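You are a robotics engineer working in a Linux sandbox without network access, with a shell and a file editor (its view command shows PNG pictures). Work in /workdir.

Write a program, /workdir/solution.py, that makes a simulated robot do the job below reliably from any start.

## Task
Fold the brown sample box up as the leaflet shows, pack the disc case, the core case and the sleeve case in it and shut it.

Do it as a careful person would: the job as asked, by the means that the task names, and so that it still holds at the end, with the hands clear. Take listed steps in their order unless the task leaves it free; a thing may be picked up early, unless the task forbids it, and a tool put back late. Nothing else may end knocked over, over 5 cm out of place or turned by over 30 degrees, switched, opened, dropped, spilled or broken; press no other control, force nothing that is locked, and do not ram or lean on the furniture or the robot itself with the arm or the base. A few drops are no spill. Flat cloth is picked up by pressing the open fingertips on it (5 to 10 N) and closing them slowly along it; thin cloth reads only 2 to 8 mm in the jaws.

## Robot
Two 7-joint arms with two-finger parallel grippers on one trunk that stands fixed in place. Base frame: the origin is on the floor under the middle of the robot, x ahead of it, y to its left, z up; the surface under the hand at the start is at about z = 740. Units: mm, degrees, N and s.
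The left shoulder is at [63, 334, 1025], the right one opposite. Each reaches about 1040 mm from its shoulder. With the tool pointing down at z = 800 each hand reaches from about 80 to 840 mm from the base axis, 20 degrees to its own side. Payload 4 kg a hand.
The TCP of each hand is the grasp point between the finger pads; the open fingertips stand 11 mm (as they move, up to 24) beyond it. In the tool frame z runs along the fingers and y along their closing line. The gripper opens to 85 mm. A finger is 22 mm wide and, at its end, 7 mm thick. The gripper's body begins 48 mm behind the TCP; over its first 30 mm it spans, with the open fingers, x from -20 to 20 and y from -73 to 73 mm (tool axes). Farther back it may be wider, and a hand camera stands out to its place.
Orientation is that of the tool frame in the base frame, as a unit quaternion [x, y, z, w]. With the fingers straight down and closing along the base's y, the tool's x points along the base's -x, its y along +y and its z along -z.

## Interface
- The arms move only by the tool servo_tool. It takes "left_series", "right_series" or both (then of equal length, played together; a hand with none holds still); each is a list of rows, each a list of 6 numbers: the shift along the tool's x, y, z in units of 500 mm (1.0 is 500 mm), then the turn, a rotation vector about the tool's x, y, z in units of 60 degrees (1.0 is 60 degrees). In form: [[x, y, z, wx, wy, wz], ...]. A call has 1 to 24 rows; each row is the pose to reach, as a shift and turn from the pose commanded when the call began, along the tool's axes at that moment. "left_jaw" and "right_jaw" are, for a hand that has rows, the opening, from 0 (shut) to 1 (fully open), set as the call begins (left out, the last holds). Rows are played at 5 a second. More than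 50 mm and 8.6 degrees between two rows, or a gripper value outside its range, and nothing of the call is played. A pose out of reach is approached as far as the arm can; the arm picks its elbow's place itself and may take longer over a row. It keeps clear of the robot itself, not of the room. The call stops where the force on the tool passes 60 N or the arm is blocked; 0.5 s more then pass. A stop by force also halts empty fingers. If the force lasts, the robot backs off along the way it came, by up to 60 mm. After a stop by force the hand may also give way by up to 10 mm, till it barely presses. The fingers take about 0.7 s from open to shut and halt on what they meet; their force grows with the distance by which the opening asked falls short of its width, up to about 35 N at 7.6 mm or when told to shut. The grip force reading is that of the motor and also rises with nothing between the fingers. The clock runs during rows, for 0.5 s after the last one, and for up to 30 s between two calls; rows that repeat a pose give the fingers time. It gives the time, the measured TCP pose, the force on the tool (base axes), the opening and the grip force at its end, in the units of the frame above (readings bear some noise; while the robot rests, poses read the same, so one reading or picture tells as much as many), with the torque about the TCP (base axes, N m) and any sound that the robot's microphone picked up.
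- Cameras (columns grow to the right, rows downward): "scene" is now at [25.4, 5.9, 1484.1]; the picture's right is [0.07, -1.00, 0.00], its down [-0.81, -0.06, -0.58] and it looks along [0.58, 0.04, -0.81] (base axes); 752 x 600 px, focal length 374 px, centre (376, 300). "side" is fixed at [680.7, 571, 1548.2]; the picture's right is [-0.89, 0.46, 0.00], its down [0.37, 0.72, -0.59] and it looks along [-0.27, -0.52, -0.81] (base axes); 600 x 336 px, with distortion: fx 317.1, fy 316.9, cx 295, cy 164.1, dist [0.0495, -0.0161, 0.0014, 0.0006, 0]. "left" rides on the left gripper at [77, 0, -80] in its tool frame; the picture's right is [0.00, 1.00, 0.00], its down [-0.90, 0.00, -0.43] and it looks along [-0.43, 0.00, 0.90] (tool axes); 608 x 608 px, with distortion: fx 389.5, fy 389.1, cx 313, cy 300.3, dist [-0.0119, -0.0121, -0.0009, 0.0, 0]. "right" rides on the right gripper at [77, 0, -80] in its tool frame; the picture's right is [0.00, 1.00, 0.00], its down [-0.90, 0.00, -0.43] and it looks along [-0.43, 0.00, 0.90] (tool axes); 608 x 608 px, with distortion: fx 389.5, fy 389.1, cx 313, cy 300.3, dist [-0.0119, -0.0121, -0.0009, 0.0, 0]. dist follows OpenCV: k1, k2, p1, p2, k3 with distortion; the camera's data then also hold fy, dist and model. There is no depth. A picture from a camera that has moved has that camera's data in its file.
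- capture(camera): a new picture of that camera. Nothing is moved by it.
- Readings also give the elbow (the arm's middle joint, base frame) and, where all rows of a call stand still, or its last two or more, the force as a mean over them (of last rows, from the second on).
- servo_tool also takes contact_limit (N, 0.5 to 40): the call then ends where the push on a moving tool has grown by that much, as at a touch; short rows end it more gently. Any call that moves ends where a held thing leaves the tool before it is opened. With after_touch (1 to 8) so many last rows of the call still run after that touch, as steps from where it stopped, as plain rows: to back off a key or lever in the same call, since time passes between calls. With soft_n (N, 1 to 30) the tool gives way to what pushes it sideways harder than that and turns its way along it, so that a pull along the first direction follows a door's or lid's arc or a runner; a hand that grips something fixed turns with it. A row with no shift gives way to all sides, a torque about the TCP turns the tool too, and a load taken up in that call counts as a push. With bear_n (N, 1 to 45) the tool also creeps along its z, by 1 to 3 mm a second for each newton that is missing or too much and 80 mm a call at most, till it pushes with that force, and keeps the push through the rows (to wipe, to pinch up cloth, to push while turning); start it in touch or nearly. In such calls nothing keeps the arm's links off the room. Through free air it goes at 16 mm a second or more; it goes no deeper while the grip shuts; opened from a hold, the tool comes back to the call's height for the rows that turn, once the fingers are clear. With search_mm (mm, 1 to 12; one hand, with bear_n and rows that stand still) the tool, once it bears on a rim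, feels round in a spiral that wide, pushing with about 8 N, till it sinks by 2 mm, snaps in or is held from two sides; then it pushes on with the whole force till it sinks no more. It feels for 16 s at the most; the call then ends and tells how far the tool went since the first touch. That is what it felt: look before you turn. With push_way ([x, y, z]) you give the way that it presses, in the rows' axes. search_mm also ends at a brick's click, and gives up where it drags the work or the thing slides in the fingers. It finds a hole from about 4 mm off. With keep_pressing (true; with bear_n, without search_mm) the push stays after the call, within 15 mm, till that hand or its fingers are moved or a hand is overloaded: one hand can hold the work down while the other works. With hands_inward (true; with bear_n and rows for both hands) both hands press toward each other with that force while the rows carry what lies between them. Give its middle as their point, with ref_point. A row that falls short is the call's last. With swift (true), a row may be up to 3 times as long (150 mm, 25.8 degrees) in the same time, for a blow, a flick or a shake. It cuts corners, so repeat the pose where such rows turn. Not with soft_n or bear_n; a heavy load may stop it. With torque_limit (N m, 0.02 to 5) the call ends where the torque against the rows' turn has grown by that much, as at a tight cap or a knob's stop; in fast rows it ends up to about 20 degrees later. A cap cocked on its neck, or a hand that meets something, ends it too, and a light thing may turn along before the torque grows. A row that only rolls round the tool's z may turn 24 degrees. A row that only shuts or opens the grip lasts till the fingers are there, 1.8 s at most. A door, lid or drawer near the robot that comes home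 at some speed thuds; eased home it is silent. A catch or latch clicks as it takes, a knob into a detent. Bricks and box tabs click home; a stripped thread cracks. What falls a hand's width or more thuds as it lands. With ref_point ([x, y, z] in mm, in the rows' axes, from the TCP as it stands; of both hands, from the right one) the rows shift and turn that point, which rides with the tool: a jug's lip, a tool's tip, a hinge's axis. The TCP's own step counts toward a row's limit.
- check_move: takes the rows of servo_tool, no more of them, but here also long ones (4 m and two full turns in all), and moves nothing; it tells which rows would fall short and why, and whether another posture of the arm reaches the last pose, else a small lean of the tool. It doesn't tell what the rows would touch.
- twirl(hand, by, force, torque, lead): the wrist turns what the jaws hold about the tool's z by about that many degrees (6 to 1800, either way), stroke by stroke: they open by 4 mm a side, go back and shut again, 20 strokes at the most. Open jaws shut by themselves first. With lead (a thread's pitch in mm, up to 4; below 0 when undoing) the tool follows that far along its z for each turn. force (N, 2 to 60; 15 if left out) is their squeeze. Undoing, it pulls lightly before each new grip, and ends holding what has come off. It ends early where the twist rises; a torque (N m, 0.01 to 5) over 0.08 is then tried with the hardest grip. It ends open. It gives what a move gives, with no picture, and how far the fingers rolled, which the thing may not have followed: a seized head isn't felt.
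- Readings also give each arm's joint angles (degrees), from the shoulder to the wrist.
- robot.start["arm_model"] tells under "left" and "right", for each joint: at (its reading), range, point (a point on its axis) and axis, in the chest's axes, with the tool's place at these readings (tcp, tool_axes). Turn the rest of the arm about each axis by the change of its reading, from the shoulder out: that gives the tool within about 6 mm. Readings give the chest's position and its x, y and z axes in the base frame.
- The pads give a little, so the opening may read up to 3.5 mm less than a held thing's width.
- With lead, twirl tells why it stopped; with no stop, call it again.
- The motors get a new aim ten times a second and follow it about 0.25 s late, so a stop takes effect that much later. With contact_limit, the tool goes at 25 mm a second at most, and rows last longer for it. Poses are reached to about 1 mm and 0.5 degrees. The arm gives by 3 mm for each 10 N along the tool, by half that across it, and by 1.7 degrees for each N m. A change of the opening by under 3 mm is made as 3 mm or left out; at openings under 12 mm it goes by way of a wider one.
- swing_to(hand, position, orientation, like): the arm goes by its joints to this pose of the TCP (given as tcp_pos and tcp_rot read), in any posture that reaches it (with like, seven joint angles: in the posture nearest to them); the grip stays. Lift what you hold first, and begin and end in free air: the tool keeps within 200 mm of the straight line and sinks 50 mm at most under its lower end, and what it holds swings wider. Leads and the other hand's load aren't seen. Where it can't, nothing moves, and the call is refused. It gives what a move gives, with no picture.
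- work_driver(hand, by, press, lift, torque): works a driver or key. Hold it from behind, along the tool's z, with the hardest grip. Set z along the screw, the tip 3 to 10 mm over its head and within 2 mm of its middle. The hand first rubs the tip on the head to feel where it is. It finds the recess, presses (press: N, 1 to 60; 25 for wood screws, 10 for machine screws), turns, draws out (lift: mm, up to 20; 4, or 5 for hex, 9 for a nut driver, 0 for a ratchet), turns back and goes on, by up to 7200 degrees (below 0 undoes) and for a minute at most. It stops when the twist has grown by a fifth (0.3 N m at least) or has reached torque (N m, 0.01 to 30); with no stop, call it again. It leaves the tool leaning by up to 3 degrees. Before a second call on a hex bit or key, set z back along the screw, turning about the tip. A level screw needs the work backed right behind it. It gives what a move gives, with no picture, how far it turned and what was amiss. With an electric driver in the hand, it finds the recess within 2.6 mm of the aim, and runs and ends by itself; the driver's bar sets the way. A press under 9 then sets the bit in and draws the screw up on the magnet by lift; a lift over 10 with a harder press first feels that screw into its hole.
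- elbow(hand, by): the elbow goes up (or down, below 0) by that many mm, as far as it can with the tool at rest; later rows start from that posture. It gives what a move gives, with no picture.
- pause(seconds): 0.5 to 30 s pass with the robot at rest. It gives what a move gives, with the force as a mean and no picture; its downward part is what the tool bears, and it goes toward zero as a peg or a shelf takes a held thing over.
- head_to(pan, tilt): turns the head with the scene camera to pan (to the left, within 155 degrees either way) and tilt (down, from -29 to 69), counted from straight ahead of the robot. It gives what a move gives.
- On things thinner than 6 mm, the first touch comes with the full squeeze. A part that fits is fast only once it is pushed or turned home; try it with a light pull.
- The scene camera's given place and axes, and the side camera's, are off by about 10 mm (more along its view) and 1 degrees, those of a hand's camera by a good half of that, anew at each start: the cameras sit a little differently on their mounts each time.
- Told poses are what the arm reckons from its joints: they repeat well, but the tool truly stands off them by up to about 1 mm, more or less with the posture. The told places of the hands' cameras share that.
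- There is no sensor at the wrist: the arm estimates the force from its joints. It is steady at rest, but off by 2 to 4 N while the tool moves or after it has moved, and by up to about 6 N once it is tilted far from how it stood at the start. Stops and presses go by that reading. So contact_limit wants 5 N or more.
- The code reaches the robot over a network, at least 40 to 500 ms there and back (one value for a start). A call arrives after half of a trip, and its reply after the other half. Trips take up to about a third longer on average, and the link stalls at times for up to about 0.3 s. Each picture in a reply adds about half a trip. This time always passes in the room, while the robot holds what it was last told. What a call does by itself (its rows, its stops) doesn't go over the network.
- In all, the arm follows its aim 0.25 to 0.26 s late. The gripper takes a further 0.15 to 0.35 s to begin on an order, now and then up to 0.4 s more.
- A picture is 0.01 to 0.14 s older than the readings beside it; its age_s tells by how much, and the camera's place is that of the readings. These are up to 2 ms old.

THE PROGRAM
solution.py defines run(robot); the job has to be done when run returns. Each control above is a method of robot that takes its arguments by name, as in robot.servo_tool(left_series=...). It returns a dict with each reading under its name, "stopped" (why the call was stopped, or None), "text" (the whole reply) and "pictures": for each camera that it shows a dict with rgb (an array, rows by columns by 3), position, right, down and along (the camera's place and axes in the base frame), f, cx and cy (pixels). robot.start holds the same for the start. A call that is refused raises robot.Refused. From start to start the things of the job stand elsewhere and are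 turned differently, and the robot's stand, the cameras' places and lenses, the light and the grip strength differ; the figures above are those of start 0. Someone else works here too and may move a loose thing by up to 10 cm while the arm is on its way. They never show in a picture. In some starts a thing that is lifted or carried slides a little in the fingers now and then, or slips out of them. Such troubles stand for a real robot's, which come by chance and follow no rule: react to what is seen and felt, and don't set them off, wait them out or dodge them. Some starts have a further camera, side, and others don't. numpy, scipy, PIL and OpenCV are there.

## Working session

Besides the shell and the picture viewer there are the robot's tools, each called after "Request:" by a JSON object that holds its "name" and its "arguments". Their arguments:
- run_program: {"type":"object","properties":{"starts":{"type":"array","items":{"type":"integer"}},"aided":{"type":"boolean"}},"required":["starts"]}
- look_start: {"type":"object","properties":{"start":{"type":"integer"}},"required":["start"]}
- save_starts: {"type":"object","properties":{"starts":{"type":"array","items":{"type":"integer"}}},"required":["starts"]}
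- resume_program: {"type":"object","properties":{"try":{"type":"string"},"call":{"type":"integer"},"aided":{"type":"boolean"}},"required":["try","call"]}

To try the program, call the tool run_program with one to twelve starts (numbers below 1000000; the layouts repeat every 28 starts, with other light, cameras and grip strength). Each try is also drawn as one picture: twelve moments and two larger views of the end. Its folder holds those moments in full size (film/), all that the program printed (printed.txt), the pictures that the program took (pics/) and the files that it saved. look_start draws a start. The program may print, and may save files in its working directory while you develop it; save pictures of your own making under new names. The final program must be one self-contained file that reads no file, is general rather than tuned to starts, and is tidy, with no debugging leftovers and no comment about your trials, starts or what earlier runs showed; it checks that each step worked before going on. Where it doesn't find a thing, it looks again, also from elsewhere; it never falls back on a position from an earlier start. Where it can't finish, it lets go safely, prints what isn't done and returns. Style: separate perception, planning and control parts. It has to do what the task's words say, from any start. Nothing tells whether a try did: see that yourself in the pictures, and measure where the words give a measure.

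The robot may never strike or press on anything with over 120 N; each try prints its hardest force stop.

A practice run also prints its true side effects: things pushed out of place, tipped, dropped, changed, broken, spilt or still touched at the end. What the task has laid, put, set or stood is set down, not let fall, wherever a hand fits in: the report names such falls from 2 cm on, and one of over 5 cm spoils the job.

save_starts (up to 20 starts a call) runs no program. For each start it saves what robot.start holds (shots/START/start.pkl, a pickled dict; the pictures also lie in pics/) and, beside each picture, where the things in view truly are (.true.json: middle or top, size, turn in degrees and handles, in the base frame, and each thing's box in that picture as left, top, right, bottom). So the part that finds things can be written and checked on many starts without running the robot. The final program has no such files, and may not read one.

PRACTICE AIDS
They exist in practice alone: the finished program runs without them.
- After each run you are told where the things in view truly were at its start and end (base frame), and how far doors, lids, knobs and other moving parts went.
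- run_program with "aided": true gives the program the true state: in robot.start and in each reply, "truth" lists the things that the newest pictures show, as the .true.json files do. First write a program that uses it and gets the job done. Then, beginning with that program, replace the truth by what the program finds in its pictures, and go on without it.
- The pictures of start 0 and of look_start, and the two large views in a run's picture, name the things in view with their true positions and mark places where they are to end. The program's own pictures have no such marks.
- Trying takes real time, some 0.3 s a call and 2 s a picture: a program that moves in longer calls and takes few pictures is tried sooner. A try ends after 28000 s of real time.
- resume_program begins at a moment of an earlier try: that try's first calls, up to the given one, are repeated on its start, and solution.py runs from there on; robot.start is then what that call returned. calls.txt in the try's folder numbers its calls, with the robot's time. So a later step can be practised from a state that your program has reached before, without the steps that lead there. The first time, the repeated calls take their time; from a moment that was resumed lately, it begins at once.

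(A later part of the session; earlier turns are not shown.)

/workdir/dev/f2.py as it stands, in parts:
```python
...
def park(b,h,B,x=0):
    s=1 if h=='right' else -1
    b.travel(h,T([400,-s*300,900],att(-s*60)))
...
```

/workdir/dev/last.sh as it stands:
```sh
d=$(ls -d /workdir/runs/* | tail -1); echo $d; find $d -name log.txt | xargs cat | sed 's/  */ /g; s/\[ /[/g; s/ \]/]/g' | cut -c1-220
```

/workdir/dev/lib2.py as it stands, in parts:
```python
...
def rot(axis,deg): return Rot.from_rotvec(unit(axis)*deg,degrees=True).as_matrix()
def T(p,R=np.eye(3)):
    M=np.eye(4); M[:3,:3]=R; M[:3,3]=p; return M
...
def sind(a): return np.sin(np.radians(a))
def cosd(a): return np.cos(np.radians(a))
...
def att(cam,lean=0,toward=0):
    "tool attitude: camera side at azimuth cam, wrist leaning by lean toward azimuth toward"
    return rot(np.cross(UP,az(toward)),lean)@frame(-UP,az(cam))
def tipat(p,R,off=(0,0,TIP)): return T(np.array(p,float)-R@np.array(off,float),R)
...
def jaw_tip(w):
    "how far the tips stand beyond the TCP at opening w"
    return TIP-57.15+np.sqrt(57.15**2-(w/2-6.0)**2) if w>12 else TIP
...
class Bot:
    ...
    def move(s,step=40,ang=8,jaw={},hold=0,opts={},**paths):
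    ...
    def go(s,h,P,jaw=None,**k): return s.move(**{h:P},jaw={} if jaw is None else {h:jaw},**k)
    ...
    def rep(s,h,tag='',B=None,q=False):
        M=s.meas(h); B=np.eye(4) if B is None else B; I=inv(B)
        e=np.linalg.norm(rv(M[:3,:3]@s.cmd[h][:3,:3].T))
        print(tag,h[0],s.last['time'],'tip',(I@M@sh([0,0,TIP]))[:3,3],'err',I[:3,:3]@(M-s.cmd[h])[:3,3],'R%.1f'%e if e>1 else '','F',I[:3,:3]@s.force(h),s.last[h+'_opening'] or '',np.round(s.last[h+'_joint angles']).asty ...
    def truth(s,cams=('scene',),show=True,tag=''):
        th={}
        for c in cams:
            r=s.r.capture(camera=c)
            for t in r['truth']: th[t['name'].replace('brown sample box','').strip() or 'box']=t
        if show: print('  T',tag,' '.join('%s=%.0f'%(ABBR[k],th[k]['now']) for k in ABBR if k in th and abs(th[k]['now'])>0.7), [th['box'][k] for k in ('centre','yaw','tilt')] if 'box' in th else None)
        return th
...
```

```bash
/workdir/dev/last.sh | sed 's/RB=8. LB=8. //' | grep -v "joints allow"
```

```text
/workdir/runs/025_start21
 T RS=80 LS=78 RF=83 LF=81 FW=38 IN=59 [[450.0, 50.0, 741.0], 173.0, 0]
 down3 l 248.9 tip [-36.4 -49.1 28.5] err [-1.3 1.5 12.9] F [4.6 -3.1 23.] 26.4 
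 shut l 251.7 tip [-36.7 -52.8 20.4] err [-1.5 5.4 11.4] F [2.5 3.6 18.7] 19.9 
 T RS=86 LS=86 RF=90 LF=90 FW=90 TOP=37 IN=123 [[450.0, 50.0, 741.0], 173.0, 0]
 14 l 253.8 tip [-34.9 -54.8 9.9] err [0.2 1.5 0.9] F [0.3 1.6 1.] 15.6 
 T RS=87 LS=87 RF=90 LF=90 FW=91 TOP=45 IN=124 [[450.0, 50.0, 741.0], 173.0, 0]
== above 259.1
!! 261.7 stopped in row 8 (left hand): the held thing left the tool; the commanded pose is now the measured one
STOPPED stopped in row 8 (left hand): the held thing left the tool; the commanded pose is now the measured one
 press r 261.7 tip [74.1 -53.1 47.5] err [0. 0. 0.] F [2. 2.2 4.9] [92 52 45 92 -21 43 -143]
 T RS=88 LS=88 RF=90 LF=90 FW=90 TOP=62 IN=111 [[452.0, 52.0, 742.0], 173.0, 0]
 out l 263.8 tip [-35. -59.7 8.3] err [0. -0.4 -0.7] F [2.8 1.1 -1.6] 13.7 
 r 263.8 tip [73.6 -53.6 47.6] err [-0.4 -0.5 0.1] F [0.5 2. 5.] 
 T RS=88 LS=88 RF=90 LF=90 FW=90 TOP=62 IN=111 [[452.0, 52.0, 742.0], 173.0, 0]
 out l 265.9 tip [-35.6 -62.8 8.6] err [-0.5 -0.6 -0.4] F [1.2 0.8 -1.5] 13.7 
 r 265.9 tip [73.4 -54.2 47.6] err [-0.7 -1. 0.1] F [0.2 1. 4.8] 
 T RS=88 LS=88 RF=90 LF=90 FW=90 TOP=62 IN=112 [[454.0, 55.0, 742.0], 175.0, 0]
 out l 268.2 tip [-35.5 -65.6 8.5] err [-0.4 -0.3 -0.5] F [-0.5 1.8 -1.6] 13.7 
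 r 268.2 tip [73.4 -54.4 47.6] err [-0.7 -1.2 0.1] F [0.1 0.6 4.6] 
 T RS=88 LS=88 RF=90 LF=90 FW=90 TOP=62 IN=113 [[455.0, 56.0, 742.0], 176.0, 0]
 out l 270.4 tip [-35.5 -68.7 8.6] err [-0.5 -0.4 -0.4] F [2.3 2.2 -2.] 13.7 
 r 270.4 tip [73.4 -54.5 47.6] err [-0.6 -1.3 0.1] F [0.1 0.4 4.6] 
 T RS=88 LS=88 RF=90 LF=90 FW=90 TOP=61 IN=114 [[457.0, 58.0, 742.0], 177.0, 0]
 shut l 273.2 tip [-36.5 -60.5 8.5] err [-1.5 -2.2 -0.5] F [-0.2 -4.9 -0.4] 9.1 
 T RS=88 LS=88 RF=90 LF=90 FW=90 TOP=61 IN=118 [[452.0, 52.0, 742.0], 173.0, 0]
 T RS=88 LS=88 RF=90 LF=90 FW=90 TOP=61 IN=118 [[452.0, 50.0, 742.0], 173.0, 0]
 T RS=87 LS=85 RF=85 LF=84 FW=56 TOP=34 IN=76 [[452.0, 49.0, 742.0], 173.0, 0]
 T RS=86 RF=84 LF=83 FW=52 TOP=34 IN=76 [[452.0, 47.0, 742.0], 173.0, 0]
== lock 287.6
```

```bash
cd /workdir; ls; cat dev/lib2.py; cat dev/last.sh
```

```text
dev
pics
runs
shots
solution.py
start0
import numpy as np, cv2, json, pickle
from scipy.spatial.transform import Rotation as Rot
from scipy.spatial import cKDTree
np.set_printoptions(precision=1,suppress=True,linewidth=160)
H=('left','right'); UP=np.array([0,0,1.]); TIP=23.7
LOG=open('log.txt','w'); _print=print
def print(*a): _print(*a,file=LOG,flush=True)
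def unit(v):
    v=np.asarray(v,float); return v/np.linalg.norm(v)
def frame(z,x):
    z=unit(z); x=np.asarray(x,float); x=unit(x-z*(x@z)); return np.column_stack([x,np.cross(z,x),z])
def rot(axis,deg): return Rot.from_rotvec(unit(axis)*deg,degrees=True).as_matrix()
def T(p,R=np.eye(3)):
    M=np.eye(4); M[:3,:3]=R; M[:3,3]=p; return M
sh=T
inv=np.linalg.inv
def rv(R): return Rot.from_matrix(R).as_rotvec(degrees=True)
def sind(a): return np.sin(np.radians(a))
def cosd(a): return np.cos(np.radians(a))
def wrap(a): return (a+180)%360-180
def az(a): return np.array([cosd(a),sind(a),0])
def lerp(A,B,t):
    return T(A[:3,3]+(B[:3,3]-A[:3,3])*t, A[:3,:3]@Rot.from_rotvec(rv(A[:3,:3].T@B[:3,:3])*t,degrees=True).as_matrix())
def tilt_of(R):
    z=-R[:,2]; a=np.cross(UP,z); n=np.linalg.norm(a)
    return a/n*np.degrees(np.arctan2(n,z[2])) if n>1e-9 else np.zeros(3)
def att(cam,lean=0,toward=0):
    "tool attitude: camera side at azimuth cam, wrist leaning by lean toward azimuth toward"
    return rot(np.cross(UP,az(toward)),lean)@frame(-UP,az(cam))
def tipat(p,R,off=(0,0,TIP)): return T(np.array(p,float)-R@np.array(off,float),R)
def lookpose(target,along,dist,xhint):
    along=unit(along); R=frame(along,xhint)@rot([0,1,0],25.5)
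    return T(np.array(target)-along*dist-R@np.array([77,0,-80.]),R)
BASE={'left':np.array([60,330.]),'right':np.array([60,-330.])}
def bearing(h,M):
    d=(M@[0,0,-310,1])[:2]-BASE[h]; return np.degrees(np.arctan2(d[1],d[0]))
def heading(M):
    x=Rot.from_rotvec(-tilt_of(M[:3,:3]),degrees=True).apply(M[:3,0]); return np.degrees(np.arctan2(x[1],x[0]))
def jaw_tip(w):
    "how far the tips stand beyond the TCP at opening w"
    return TIP-57.15+np.sqrt(57.15**2-(w/2-6.0)**2) if w>12 else TIP
def hand_points(w):
    P=[]; t=jaw_tip(w)
    def box(x0,x1,y0,y1,z0,z1):
        g=np.stack(np.meshgrid(*[np.linspace(a,b,max(2,int(abs(b-a)/6)+1)) for a,b in ((x0,x1),(y0,y1),(z0,z1))]),-1).reshape(-1,3); P.append(g)
    def cyl(r,z0,z1):
        for z in np.arange(z0,z1+1,7): P.append(np.array([[r*cosd(a),r*sind(a),z] for a in range(0,360,10)]))
    for s in (1,-1):
        box(-11,11,s*w/2,s*(w/2+6.5),t-37,t); box(-8,8,s*w/2,s*(w/2+13),t-40,t-6)
        a=np.array([w/2+30,t-50]); c=np.array([63+w/85*10,-62-w/85*14])
        for k in np.linspace(0,1,9):
            y,z=a+(c-a)*k; box(-14,14,s*(y-8),s*y,z-3,z+3)
            y,z=np.array([w/2+14,t-40])*(1-k)+a*k; box(-14,14,s*(y-4),s*y,z,z+1)
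            y,z=np.array([w/2+6,t-44])*(1-k)+np.array([13,-78])*k; box(-20,20,s*(y-6),s*(y+6),z-3,z+3)
    box(-20,20,-43,43,-95,-60); box(-20,20,-20,20,-60,-48); cyl(38,-140,-80); cyl(46,-350,-140)
    box(-58,-38,-16,16,-112,-72); box(62,96,-17,17,-100,-66); box(40,85,-46,46,-170,-138)
    return np.vstack(P)
_HP={}
def cloud(M,w):
    k=round(w)
    if k not in _HP: _HP[k]=hand_points(k)
    return _HP[k]@M[:3,:3].T+M[:3,3]
def gap(A,wa,B,wb): return cKDTree(cloud(A,wa)).query(cloud(B,wb)[::2],distance_upper_bound=60)[0].min()
class Bot:
    def __init__(s,robot):
        s.r=robot; s.last=robot.start; s.cmd={h:s.meas(h) for h in H}; s.jaw={h:s.last[h+'_opening'] for h in H}
    def meas(s,h):
        return T(s.last[h+'_tcp_pos'],Rot.from_quat(s.last[h+'_tcp_rot']).as_matrix())
    def force(s,h): return np.array(s.last[h+'_contact_force'])
    def play(s,rows,jaw={},**kw):
        n=len(list(rows.values())[0]); s.jaw.update(jaw)
        g=min(gap(rows.get('left',[s.cmd['left']]*n)[i],s.jaw['left'],rows.get('right',[s.cmd['right']]*n)[i],s.jaw['right']) for i in sorted({*range(0,n,4),n-1}))
        if g<10: print('!! hand gap %.0f'%g,'t',s.last['time'])
        for i in range(0,n,24):
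            a={}
            for h,L in rows.items():
                I=inv(s.cmd[h]); a[h+'_series']=[list((I@M)[:3,3]/500)+list(rv((I@M)[:3,:3])/60) for M in L[i:i+24]]
                if h in jaw and i==0: a[h+'_jaw']=float(np.clip(jaw[h]/85,0,1))
            s.last=s.r.servo_tool(**a,**kw)
            for h,L in rows.items(): s.cmd[h]=L[i:i+24][-1]
            for l in s.last['text'].split('\n'):
                if not l.startswith(('time','left_','right_','chest','head','joints')): print('!!',s.last['time'],l[:200])
            for h in H:
                if s.last['stopped'] or h+' hand out of reach' in s.last['text']: s.cmd[h]=s.meas(h)
            if s.last['stopped']:
                if 'contact_limit' not in kw: print('STOPPED',s.last['stopped'])
                break
        return s.last
    def move(s,step=40,ang=8,jaw={},hold=0,opts={},**paths):
        paths={h:([p] if isinstance(p,np.ndarray) else list(p)) for h,p in paths.items()}
        cur={h:s.cmd[h] for h in paths}; rows={h:[] for h in paths}
        for k in range(len(list(paths.values())[0])):
            n=1
            for h in paths:
                A,B=cur[h],paths[h][k]
                n=max(n,int(np.ceil(np.linalg.norm(A[:3,3]-B[:3,3])/step)),int(np.ceil(np.linalg.norm(rv(A[:3,:3].T@B[:3,:3]))/ang)))
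            for h in paths:
                rows[h]+=[lerp(cur[h],paths[h][k],(i+1)/n) for i in range(n)]; cur[h]=paths[h][k]
        for h in paths: rows[h]+=[rows[h][-1]]*hold
        return s.play(rows,jaw,**opts)
    def go(s,h,P,jaw=None,**k): return s.move(**{h:P},jaw={} if jaw is None else {h:jaw},**k)
    def travel(s,h,M,z=860,jaw=None):
        "up, across while turning the wrist the way its joint allows, and down"
        A=s.cmd[h]; q7=s.last[h+'_joint angles'][6]*(-1 if h=='left' else 1)
        a0=heading(A); r0=a0-bearing(h,A); r0=q7+wrap(r0-q7)
        r1=wrap(heading(M)-bearing(h,M)); d=r1-r0+bearing(h,M)-bearing(h,A)
        A2=A.copy(); A2[2,3]=max(z,A[2,3]) if A[2,3]<z else A[2,3]; M2=M.copy(); M2[2,3]=max(z,M[2,3])
        t0,t1=tilt_of(A[:3,:3]),tilt_of(M[:3,:3]); n=int(abs(d)/7+np.linalg.norm(t1-t0)/7)+1
        P=[A2] if A2[2,3]>A[2,3]+1 else []
        P+=[T(A2[:3,3]+(M2-A2)[:3,3]*k,Rot.from_rotvec(t0+(t1-t0)*k,degrees=True).as_matrix()@frame(-UP,az(a0+d*k))) for k in np.arange(1,n+1)/n]
        if M2[2,3]>M[2,3]+1: P.append(M)
        return s.go(h,P,jaw)
    def do(s,name,**kw):
        r=getattr(s.r,name)(**kw)
        if 'left_tcp_pos' in r: s.last=r
        return r
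    def rep(s,h,tag='',B=None,q=False):
        M=s.meas(h); B=np.eye(4) if B is None else B; I=inv(B)
        e=np.linalg.norm(rv(M[:3,:3]@s.cmd[h][:3,:3].T))
        print(tag,h[0],s.last['time'],'tip',(I@M@sh([0,0,TIP]))[:3,3],'err',I[:3,:3]@(M-s.cmd[h])[:3,3],'R%.1f'%e if e>1 else '','F',I[:3,:3]@s.force(h),s.last[h+'_opening'] or '',np.round(s.last[h+'_joint angles']).astype(int) if q else '')
    def truth(s,cams=('scene',),show=True,tag=''):
        th={}
        for c in cams:
            r=s.r.capture(camera=c)
            for t in r['truth']: th[t['name'].replace('brown sample box','').strip() or 'box']=t
        if show: print('  T',tag,' '.join('%s=%.0f'%(ABBR[k],th[k]['now']) for k in ABBR if k in th and abs(th[k]['now'])>0.7), [th['box'][k] for k in ('centre','yaw','tilt')] if 'box' in th else None)
        return th
ABBR={'right side':'RS','left side':'LS','right front ear':'RF','left front ear':'LF','right back ear':'RB','left back ear':'LB','front wall':'FW','wall top':'TOP','inner wall':'IN','back wall':'BW','lid':'LID','lid flap':'FLAP','right lid wing':'RW','left lid wing':'LW'}
def boxframe(t): return T([t['centre'][0],t['centre'][1],740],rot([0,0,1],t['yaw']))
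def finger(B,o,out,u,w,lean=0,face='x-'):
    out=unit(out); z=-(sind(lean)*out+cosd(lean)*UP); n=-cosd(lean)*out+sind(lean)*UP
    x={'x-':-n,'x+':n,'y+':np.cross(n,z),'y-':np.cross(z,n)}[face]
    half=11 if face[0]=='x' else 6.3
    return B@tipat(np.array([o[0],o[1],0])+u*out+w*UP-half*n,frame(z,x))
def arcpt(a,r): return r*cosd(a)+1.5*sind(a), 1.5+r*sind(a)-1.5*cosd(a)
d=$(ls -d /workdir/runs/* | tail -1); echo $d; find $d -name log.txt | xargs cat | sed 's/  */ /g; s/\[ /[/g; s/ \]/]/g' | cut -c1-220
```

```bash
cd /workdir; cat dev/f2.py; ls runs; ls dev
```

```text
X=np.array([1.,0,0]); Y=np.array([0,1.,0])
def hold(b,h,B,x,y,toward,lean=18,force=42,z=3):
    R=att(toward,lean,toward)
    M=B@tipat([x,y,z+11*sind(lean)*.7],R)
    b.travel(h,M@sh([0,0,-25]),jaw=0); b.go(h,[M@sh([0,0,-3]),M@sh([0,0,force/2.2])],step=8,hold=1); b.rep(h,'hold',B,1)
    return M
def unhold(b,h,M): b.go(h,[M@sh([0,0,-15]),sh([0,0,70])@M@sh([0,0,-15])],step=25)
def lift(b,h,B,o,out,L,N,face,top=55,step=4):
    F=lambda u,w: finger(B,o,out,u,w,0,face)
    mv=lambda P,**k: b.go(h,P,**k)
    b.travel(h,F(L+6,25),jaw=0); mv([F(L+6,4),F(L+6,-1)],step=8)
    ru,rw=L-N/1.45,L-N/2.2
    mv(F(ru,-1),step=5,hold=0); b.rep(h,' in',B,1)
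    mv([F(ru*cosd(a),rw*sind(a)+1) for a in range(5,top+1,10)],step=step); b.rep(h,' up',B)
    mv([F(L*cosd(top)+4,L*sind(top)+2),F(L+6,L*sind(top)+8)],step=8)
def shove(b,h,B,o,out,L,top,face,lo=20,dwell=0):
    F=lambda u,w: finger(B,o,out,u,w,0,face)
    mv=lambda P,**k: b.go(h,P,**k)
    def P(a):
        u,w=arcpt(a,L)
        if a<90: return F(u,max(w-11,1.5))
        return F(*arcpt(a,L-11))
    mv([F(L+6,2)]+[P(a) for a in list(range(lo,top,10))+[top]],step=8,hold=1)
    if dwell: b.do('pause',seconds=dwell)
    b.rep(h,' top %d'%top,B)
    mv([P(a) for a in range(top-15,59,-15)]+[F(L*.5+8,60)],step=12)
def park(b,h,B,x=0):
    s=1 if h=='right' else -1
    b.travel(h,T([400,-s*300,900],att(-s*60)))
def frame_now(b,tag=''): return boxframe(b.truth(tag=tag)['box'])
def sides(b):
    B=frame_now(b)
    M=hold(b,'left',B,-50,-20,180)
    lift(b,'right',B,[101.5,0],X,41,20,'x+'); shove(b,'right',B,[101.5,0],X,41,156,'x+',dwell=12)
    park(b,'right',B); unhold(b,'left',M); park(b,'left',B)
    B=frame_now(b)
    M=hold(b,'right',B,50,20,30)
    lift(b,'left',B,[-101.5,0],-X,41,20,'x-'); shove(b,'left',B,[-101.5,0],-X,41,156,'x-',dwell=12)
    park(b,'left',B); unhold(b,'right',M)
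def ear(b,h,B,sx,sy,top=135):
    R=att(90*sy)
    P=lambda a,z=10,r=38: B@tipat([sx*(103-r*sind(a)),sy*(58.2+r*cosd(a)),z],R)
    b.travel(h,P(-45,60),z=830,jaw=0); b.go(h,[P(a) for a in list(range(-45,top,15))+[top]],step=12,hold=1); b.rep(h,' ear',B,1)
    b.go(h,[P(a) for a in range(top-20,40,-20)]+[P(40,70)],step=20)
def ears(b):
    B=frame_now(b)
    M=hold(b,'right',B,0,40,90,25,25)
    for sx in (1,-1): ear(b,'left',B,sx,-1)
    park(b,'left',B); unhold(b,'right',M); park(b,'right',B); B=frame_now(b)
    M=hold(b,'left',B,0,-40,270,25,25)
    for sx in (1,-1): ear(b,'right',B,sx,1)
    park(b,'right',B); unhold(b,'left',M); park(b,'left',B); b.truth()
def chain(phi,beta,s):
    d=lambda a: np.array([-cosd(a),sind(a)]); a=phi+beta
    return np.array([0,1.5])+41.1*d(phi)+6.7*d(phi+beta/2)+s*d(a)+1.5*np.array([-sind(a),-cosd(a)])
def ease(b,h,M,force=20): b.go(h,sh([0,0,-force/2.2*.6])@M@sh([0,0,force/2.2*.4]),step=8)
def front(b):
    B=frame_now(b); h='left'
    M=hold(b,'right',B,0,48,90,28,45)
    lift(b,h,B,[0,-108],-Y,42,22,'x-',top=60); ease(b,'right',M)
    shove(b,h,B,[0,-108],-Y,42,150,'x-',dwell=2); B=frame_now(b)
    def G(phi,lean,s=18):
        a=90+lean; d=np.array([-cosd(a),sind(a)]); k=np.array([0,1.5])+47.8*np.array([-cosd(phi),sind(phi)])+s*d
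        return B@tipat([0,-61.7+k[0],k[1]],att(180,lean,90))
    b.travel(h,sh([0,0,35])@G(0,0),jaw=36,z=810); b.go(h,G(0,0),step=12); b.go(h,G(0,0),jaw=0,hold=3); b.rep(h,' pinch',B)
    b.go(h,[G(a,a/4) for a in range(10,81,10)],step=6,hold=5); b.rep(h,' raised',B,1); b.truth()
    b.go(h,[G(65,15),G(50,12)],step=10); b.go(h,G(50,12),jaw=38,hold=2); b.go(h,G(50,12)@sh([0,0,-35])); b.truth()
def lock(b):
    B=frame_now(b); h='left'
    def S(p,z,lean,w):
        "inner corner of the outer finger at p,z"
        R=att(180,lean,270); n=np.array([0,cosd(lean),sind(lean)])
        return B@tipat(np.array([-35,-61.7+p,z])+n*w/2,R,(0,0,jaw_tip(w)))
    def W(phi,lean,s=35,w=25): return S(-s*cosd(phi)-1.5*sind(phi),1.5+s*sind(phi)-1.5*cosd(phi),lean,w)
    b.go(h,[S(-80,85,30,25),S(-75,35,56,25),W(50,56),W(66,54)],step=12,jaw=25)
    b.go(h,[W(88,32),W(90,15),W(90,0,30),S(-1.5,16,0,25)],step=4,ang=5,hold=1); b.rep(h,' down3',B)
    b.go(h,S(-1.5,9,0,10),jaw=0,step=4,hold=4); b.rep(h,' shut',B); b.truth()
    b.go(h,S(-1.5,9,0,14),jaw=14,step=4,hold=2); b.rep(h,' 14',B); b.truth()
    Pr=lambda z,y=-55: B@tipat([72,y,z],att(90,20,350))
    b.go('right',[sh([0,0,30])@b.cmd['right'],Pr(70,10),Pr(58)]); print('== above',b.last['time'])
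    b.go('right',[Pr(50),Pr(29,-51)],step=4,hold=1); b.rep('right',' press',B,1); b.truth()
    for d in (3,6,9,12):
        b.go(h,S(-1.5-d,9,0,14),step=1.5,hold=1); b.rep(h,' out',B); b.rep('right','   ',B); b.truth()
    b.go(h,S(-1.5,9,0,10),jaw=0,step=4,hold=3); b.rep(h,' shut',B); b.truth()
    b.go('right',Pr(75)); b.truth()
    b.go(h,S(-1.5,11,0,9),jaw=50,hold=3); b.truth()
    b.go('right',Pr(120,100)); b.go(h,S(-1.5,80,0,9)); park(b,h,B); park(b,'right',B); b.truth()
def run(robot):
    b=Bot(robot)
    for st in STAGES:
        st(b); print('==',st.__name__,b.last['time'])
003_start16
004_start16
005_start26
006_start26
007_start26
008_start26
009_start26
010_start26
011_start26
012_start26
013_start26
014_start26
015_start21
016_start21
017_start21
018_start21
019_start21
020_start21
021_start21
022_start21
023_start21
024_start21
025_start21
e1.py
e2.py
e3.py
e4.py
e5.py
e6.py
e7.py
f1.py
f2.py
f3.py
last.sh
lib0.py
lib1.py
lib2.py
mont.py
ortho.py
```

View /workdir/start0/pics/000_scene.png

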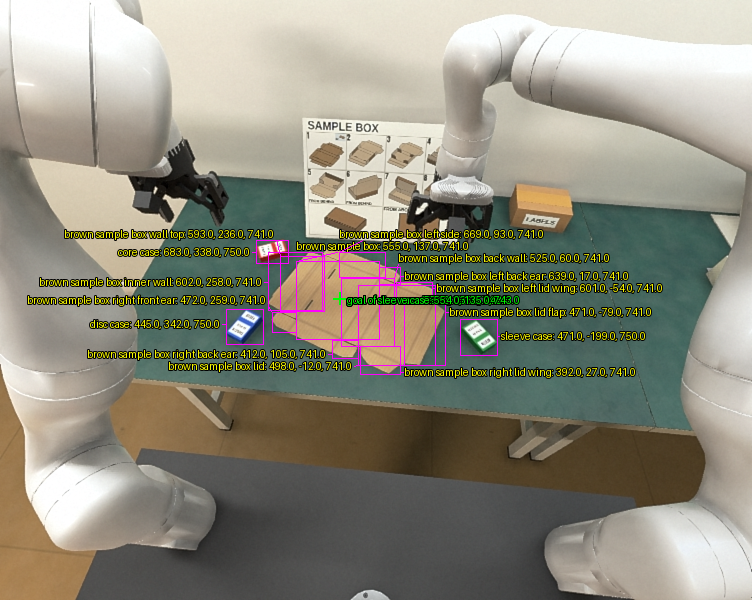

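```bash
cd /workdir; ./dev/last.sh; cat dev/f3.py | head -60; ls runs/025_start21 runs/025_start21/*| head -60; cat runs/025_start21/calls.txt | tail -30
```

```text
/workdir/runs/025_start21
 T RS=80 LS=78 RF=83 LF=81 RB=82 LB=81 FW=38 IN=59 [[450.0, 50.0, 741.0], 173.0, 0]
!! 243.5 left joints allow a turn about the tool's z of: [220.0, -240.0]
!! 248.9 left joints allow a turn about the tool's z of: [250.0, -200.0]
 down3 l 248.9 tip [-36.4 -49.1 28.5] err [-1.3 1.5 12.9] F [4.6 -3.1 23.] 26.4 
!! 251.7 left joints allow a turn about the tool's z of: [250.0, -200.0]
 shut l 251.7 tip [-36.7 -52.8 20.4] err [-1.5 5.4 11.4] F [2.5 3.6 18.7] 19.9 
 T RS=86 LS=86 RF=90 LF=90 RB=82 LB=81 FW=90 TOP=37 IN=123 [[450.0, 50.0, 741.0], 173.0, 0]
!! 253.8 left joints allow a turn about the tool's z of: [250.0, -200.0]
 14 l 253.8 tip [-34.9 -54.8 9.9] err [0.2 1.5 0.9] F [0.3 1.6 1.] 15.6 
 T RS=87 LS=87 RF=90 LF=90 RB=82 LB=81 FW=91 TOP=45 IN=124 [[450.0, 50.0, 741.0], 173.0, 0]
!! 259.1 right joints allow a turn about the tool's z of: [30.0, -360.0]
== above 259.1
!! 261.7 right joints allow a turn about the tool's z of: [20.0, -360.0]
!! 261.7 stopped in row 8 (left hand): the held thing left the tool; the commanded pose is now the measured one
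STOPPED stopped in row 8 (left hand): the held thing left the tool; the commanded pose is now the measured one
 press r 261.7 tip [74.1 -53.1 47.5] err [0. 0. 0.] F [2. 2.2 4.9] [92 52 45 92 -21 43 -143]
 T RS=88 LS=88 RF=90 LF=90 RB=82 LB=81 FW=90 TOP=62 IN=111 [[452.0, 52.0, 742.0], 173.0, 0]
!! 263.8 left joints allow a turn about the tool's z of: [250.0, -190.0]
 out l 263.8 tip [-35. -59.7 8.3] err [0. -0.4 -0.7] F [2.8 1.1 -1.6] 13.7 
 r 263.8 tip [73.6 -53.6 47.6] err [-0.4 -0.5 0.1] F [0.5 2. 5.] 
 T RS=88 LS=88 RF=90 LF=90 RB=82 LB=81 FW=90 TOP=62 IN=111 [[452.0, 52.0, 742.0], 173.0, 0]
!! 265.9 left joints allow a turn about the tool's z of: [250.0, -190.0]
 out l 265.9 tip [-35.6 -62.8 8.6] err [-0.5 -0.6 -0.4] F [1.2 0.8 -1.5] 13.7 
 r 265.9 tip [73.4 -54.2 47.6] err [-0.7 -1. 0.1] F [0.2 1. 4.8] 
 T RS=88 LS=88 RF=90 LF=90 RB=82 LB=81 FW=90 TOP=62 IN=112 [[454.0, 55.0, 742.0], 175.0, 0]
!! 268.2 left joints allow a turn about the tool's z of: [250.0, -190.0]
 out l 268.2 tip [-35.5 -65.6 8.5] err [-0.4 -0.3 -0.5] F [-0.5 1.8 -1.6] 13.7 
 r 268.2 tip [73.4 -54.4 47.6] err [-0.7 -1.2 0.1] F [0.1 0.6 4.6] 
 T RS=88 LS=88 RF=90 LF=90 RB=82 LB=81 FW=90 TOP=62 IN=113 [[455.0, 56.0, 742.0], 176.0, 0]
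!! 270.4 left joints allow a turn about the tool's z of: [250.0, -190.0]
 out l 270.4 tip [-35.5 -68.7 8.6] err [-0.5 -0.4 -0.4] F [2.3 2.2 -2.] 13.7 
 r 270.4 tip [73.4 -54.5 47.6] err [-0.6 -1.3 0.1] F [0.1 0.4 4.6] 
 T RS=88 LS=88 RF=90 LF=90 RB=82 LB=81 FW=90 TOP=61 IN=114 [[457.0, 58.0, 742.0], 177.0, 0]
!! 273.2 left joints allow a turn about the tool's z of: [250.0, -190.0]
 shut l 273.2 tip [-36.5 -60.5 8.5] err [-1.5 -2.2 -0.5] F [-0.2 -4.9 -0.4] 9.1 
 T RS=88 LS=88 RF=90 LF=90 RB=82 LB=81 FW=90 TOP=61 IN=118 [[452.0, 52.0, 742.0], 173.0, 0]
!! 274.9 right joints allow a turn about the tool's z of: [20.0, -360.0]
 T RS=88 LS=88 RF=90 LF=90 RB=82 LB=81 FW=90 TOP=61 IN=118 [[452.0, 50.0, 742.0], 173.0, 0]
!! 277.8 left joints allow a turn about the tool's z of: [250.0, -180.0]
 T RS=87 LS=85 RF=85 LF=84 RB=82 LB=81 FW=56 TOP=34 IN=76 [[452.0, 49.0, 742.0], 173.0, 0]
!! 280.5 right joints allow a turn about the tool's z of: [40.0, -360.0]
!! 281.8 left joints allow a turn about the tool's z of: [250.0, -190.0]
!! 284.9 left joints allow a turn about the tool's z of: [320.0, -170.0]
!! 287.6 right joints allow a turn about the tool's z of: [190.0, -320.0]
 T RS=86 RF=84 LF=83 FW=52 TOP=34 IN=76 [[452.0, 47.0, 742.0], 173.0, 0]
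== lock 287.6
def run(robot):
    b=Bot(robot); B=frame_now(b); h='right'; L=41
    M=hold(b,'left',B,-50,-20,180)
    lift(b,h,B,[101.5,0],X,41,20,'x+')
    F=lambda u,w: finger(B,[101.5,0],X,u,w,0,'x+')
    def P(a):
        u,w=arcpt(a,L)
        if a<90: return F(u,max(w-11,1.5))
        return F(*arcpt(a,L-11))
    b.go(h,F(L+6,2),step=8); lo=20
    for top,dwell in ((140,0),(140,0),(140,15),(160,0),(175,0),(190,0),(190,10)):
        Q=lambda a: P(a) if a<=150 else sh([0,0,-(a-150)*.5])@P(150)
        b.go(h,[Q(a) for a in list(range(lo,top,10))+[top]],step=8,hold=1)
        if dwell: b.do('pause',seconds=dwell)
        b.rep(h,'top %d %d'%(top,dwell),B)
        if top>140 or dwell: b.truth()
        b.go(h,[Q(a) for a in range(top-10,49,-15)],step=10); b.truth(); lo=60
    b.go(h,F(L+6,70))
runs/025_start21/calls.txt
runs/025_start21/film.png
runs/025_start21/log.txt
runs/025_start21/printed.txt
runs/025_start21/solution.py

runs/025_start21:
calls.txt
film
film.png
log.txt
pics
printed.txt
solution.py

runs/025_start21/film:
00_236s.png
01_239s.png
02_252s.png
03_254s.png
04_262s.png
05_264s.png
06_269s.png
07_271s.png
08_274s.png
09_275s.png
10_288s.png
11_288s.png

runs/025_start21/pics:
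109_scene.json
109_scene.png
114_scene.json
114_scene.png
116_scene.json
116_scene.png
119_scene.json
119_scene.png
121_scene.json
121_scene.png
123_scene.json
123_scene.png
125_scene.json
125_scene.png
127_scene.json
127_scene.png
129_scene.json
129_scene.png
131_scene.json
131_scene.png
133_scene.json
133_scene.png
138_scene.json
138_scene.png
77 238.3 s servo_tool
78 238.7 s capture
79 243.5 s servo_tool
80 248.9 s servo_tool
81 251.7 s servo_tool
82 252.1 s capture
83 253.8 s servo_tool
84 254.2 s capture
85 259.1 s servo_tool
86 261.7 s servo_tool
87 262.2 s capture
88 263.8 s servo_tool
89 264.2 s capture
90 265.9 s servo_tool
91 266.3 s capture
92 268.2 s servo_tool
93 268.6 s capture
94 270.4 s servo_tool
95 270.8 s capture
96 273.2 s servo_tool
97 273.6 s capture
98 274.9 s servo_tool
99 275.4 s capture
100 277.8 s servo_tool
101 278.2 s capture
102 280.5 s servo_tool
103 281.8 s servo_tool
104 284.9 s servo_tool
105 287.6 s servo_tool
106 288.0 s capture
```

```bash
cd /workdir; python - <<'E'
s=open('dev/lib2.py').read()
s=s.replace("""                if not l.startswith(('time','left_','right_','chest','head','joints')): print""","""                if not l.startswith(('time','left_','right_','chest','head','joints','left joints','right joints')): print""")
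s=s.replace("""            if s.last['stopped']:
                if 'contact_limit'""","""            if s.last['stopped'] and 'held thing' in s.last['stopped']:
                import re
                k=i+int(re.search(r'row (\\d+)',s.last['stopped']).group(1))-1
                return s.move(step=30,opts=kw,**{h:L[min(k,n-1):] for h,L in rows.items()})
            if s.last['stopped']:
                if 'contact_limit'""")
open('dev/lib2.py','w').write(s)
E
cat > dev/g1.py <<'E'
def lock2(b):
    B=T([450,50,740],rot([0,0,1],173)); h='left'
    def S(p,z,lean,w):
        R=att(180,lean,270); n=np.array([0,cosd(lean),sind(lean)])
        return B@tipat(np.array([-35,-61.7+p,z])+n*w/2,R,(0,0,jaw_tip(w)))
    Pr=lambda z,y=-55: B@tipat([72,y,z],att(90,20,350))
    b.go('right',[Pr(50),Pr(29,-53)],step=4,hold=1); b.rep('right',' press',B,1); b.rep(h,'',B); b.truth()
    b.go(h,S(-1.5,9,0,12),jaw=11,step=4,hold=3); b.rep(h,' 11',B); b.rep('right','',B); b.truth()
    b.go(h,S(-1.5,9,0,10),jaw=0,step=4,hold=3); b.rep(h,' shut',B); b.rep('right','',B); b.truth()
    b.go('right',Pr(75)); b.truth()
    b.go(h,S(-1.5,11,0,9),jaw=50,hold=3); b.truth()
    b.go('right',Pr(120,100)); b.go(h,S(-1.5,80,0,9)); park(b,h,B); park(b,'right',B); b.truth()
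E
(cat dev/lib2.py dev/f2.py dev/g1.py; echo "STAGES=(lock2,)") > solution.py
```

```text
(no output)
```

Request:
{"name": "resume_program", "arguments": {"try": "025_start21", "call": 85, "aided": true}}

```text
start 21: the program ran to its end; ended at 283 s after 16 calls; force stops 0; side effects: none; picture: runs/026_start21/film.png
truly, at the start (base frame, mm): brown sample box middle [445.0, 47.0, 741.0], turned 173.0 degrees; disc case middle [332.0, 331.0, 750.0], turned -46.0 degrees; brown sample box inside top [445.0, 45.0, 743.0], turned 173.0 degrees; core case middle [461.0, 282.0, 750.0], turned -136.0 degrees; sleeve case middle [422.0, -301.0, 750.0], turned -139.0 degrees; brown sample box left lid wing middle [535.0, -128.0, 741.0], turned to 0.0 degrees (shut 90.0, open 0.0); brown sample box left back ear middle [556.0, -50.0, 741.0], turned to 0.0 degrees (shut 90.0, open 0.0); brown sample box lid middle [425.0, -111.0, 741.0], turned to -0.0 degrees (shut 90.0, open 0.0); brown sample box lid flap middle [415.0, -183.0, 741.0], turned to 0.0 degrees (shut 90.0, open 0.0); brown sample box back wall middle [435.0, -35.0, 741.0], turned to -0.0 degrees (shut 90.0, open 0.0); brown sample box inner wall middle [462.0, 175.0, 741.0], turned to 0.0 degrees (shut 90.0, open 0.0); brown sample box left side middle [566.0, 31.0, 741.0], turned to 0.0 degrees (shut 90.0, open 0.0); brown sample box wall top middle [459.0, 152.0, 741.0], turned to -0.0 degrees (shut 90.0, open 0.0); brown sample box front wall middle [456.0, 128.0, 741.0], turned to -0.0 degrees (shut 90.0, open 0.0); brown sample box left front ear middle [577.0, 114.0, 741.0], turned to -0.0 degrees (shut 90.0, open 0.0); brown sample box right lid wing middle [313.0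, -99.0, 741.0], turned to 0.0 degrees (shut 90.0, open 0.0)
truly, at the end (base frame, mm): brown sample box middle [452.0, 49.0, 741.0], turned 173.0 degrees; disc case middle [332.0, 331.0, 750.0], turned -46.0 degrees; brown sample box inside top [452.0, 48.0, 743.0], turned 173.0 degrees; core case middle [461.0, 282.0, 750.0], turned -136.0 degrees; sleeve case middle [422.0, -301.0, 750.0], turned -139.0 degrees; brown sample box lid flap middle [424.0, -181.0, 742.0], turned to -0.0 degrees (shut 90.0, open 0.0); brown sample box right front ear middle [383.0, 117.0, 763.0], turned to 89.5 degrees (shut 90.0, open 0.0); brown sample box wall top middle [459.0, 108.0, 783.0], turned to 80.2 degrees (shut 90.0, open 0.0); brown sample box front wall middle [459.0, 111.0, 762.0], turned to 89.4 degrees (shut 90.0, open 0.0); brown sample box inner wall middle [458.0, 104.0, 764.0], turned to 98.7 degrees (shut 90.0, open 0.0); brown sample box lid middle [433.0, -109.0, 742.0], turned to 0.1 degrees (shut 90.0, open 0.0); brown sample box right lid wing middle [321.0, -98.0, 742.0], turned to 0.0 degrees (shut 90.0, open 0.0); brown sample box left lid wing middle [544.0, -124.0, 742.0], turned to 0.0 degrees (shut 90.0, open 0.0); brown sample box left front ear middle [534.0, 98.0, 763.0], turned to 89.5 degrees (shut 90.0, open 0.0); brown sample box right side middle [350.0, 62.0, 762.0], turned to 88.6 degrees (shut 90.0, open 0.0); brown sample box back wall middle [442.0, -32.0, 742.0], turned to 0.0 degrees (shut 90.0, open 0.0)
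truly, parts that move: brown sample box left lid wing turns from 90 (shut) to 0 (open) degrees: 0 at the start, 0 to 0 on the way, 0 at the end; brown sample box left back ear turns from 90 (shut) to 0 (open) degrees: 0 at the start, 0 to 81.4 on the way, 81.4 at the end; brown sample box lid turns from 90 (shut) to 0 (open) degrees: -0 at the start, -0.1 to 0.1 on the way, 0.1 at the end; brown sample box lid flap turns from 90 (shut) to 0 (open) degrees: 0 at the start, 0 to 0 on the way, -0 at the end; brown sample box back wall turns from 90 (shut) to 0 (open) degrees: -0 at the start, -0.1 to 0.6 on the way, 0 at the end; brown sample box inner wall turns from 90 (shut) to 0 (open) degrees: 0 at the start, 0 to 124.4 on the way, 98.7 at the end; brown sample box left side turns from 90 (shut) to 0 (open) degrees: 0 at the start, 0 to 88.6 on the way, 88.6 at the end; brown sample box wall top turns from 90 (shut) to 0 (open) degrees: -0 at the start, -0 to 82.6 on the way, 80.2 at the end
```

```bash
/workdir/dev/last.sh
```

```text
/workdir/runs/026_start21
 press r 261.6 tip [71.5 -56.1 47.4] err [-0.4 -2.7 18.4] R1.1 F [5.5 7. 34.5] [91 52 45 91 -22 43 -143]
 l 261.6 tip [-35.4 -58.9 8.8] err [-0.1 -1.5 -0.4] F [-2.1 -3.6 -0.1] 14.4 
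 T RS=87 LS=87 RF=90 LF=90 RB=82 LB=81 FW=90 TOP=53 IN=120 [[451.0, 52.0, 745.0], 173.0, 3]
!! 264.3 heard: click, click
!! 264.3 stopped in row 4 (left hand): the held thing left the tool; the commanded pose is now the measured one
 11 l 265.4 tip [-35.2 -57.4 9.3] err [-0.3 -0.1 0.3] F [1.5 -1. -1.1] 10.8 
 r 265.4 tip [71.3 -53.1 45.7] err [-0.4 -0.1 0.1] F [0.7 2.5 5.2] 
 T RS=89 LS=89 RF=90 LF=90 RB=82 LB=81 FW=89 TOP=82 IN=96 [[450.0, 50.0, 742.0], 171.0, 0]
 shut l 268.2 tip [-35.4 -58.8 9.1] err [-0.4 -0.6 0.1] F [0.6 -2.4 -1.1] 9.7 
 r 268.2 tip [71.2 -53.2 45.8] err [-0.5 -0.3 0.1] F [0.5 2.4 5.1] 
 T RS=89 LS=89 RF=90 LF=90 RB=82 LB=81 FW=90 TOP=82 IN=98 [[451.0, 51.0, 742.0], 172.0, 0]
 T RS=89 LS=89 RF=90 LF=90 RB=82 LB=81 FW=90 TOP=82 IN=98 [[452.0, 49.0, 742.0], 173.0, 0]
 T RS=89 LS=89 RF=90 LF=90 RB=82 LB=81 FW=89 TOP=80 IN=99 [[452.0, 49.0, 741.0], 173.0, 0]
 T RS=89 RF=90 LF=90 FW=89 TOP=80 IN=99 [[452.0, 49.0, 741.0], 173.0, 0]
== lock2 282.1
```

```bash
cd /workdir; tail -5 runs/026_start21/calls.txt; ls runs/026_start21/film; grep -c . runs/026_start21/printed.txt
```

```text
97 274.9 s servo_tool
98 276.3 s servo_tool
99 279.4 s servo_tool
100 282.1 s servo_tool
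101 282.5 s capture
00_236s.png
01_249s.png
02_249s.png
03_262s.png
04_266s.png
05_269s.png
06_269s.png
07_270s.png
08_273s.png
09_283s.png
10_283s.png
11_283s.png
0
```

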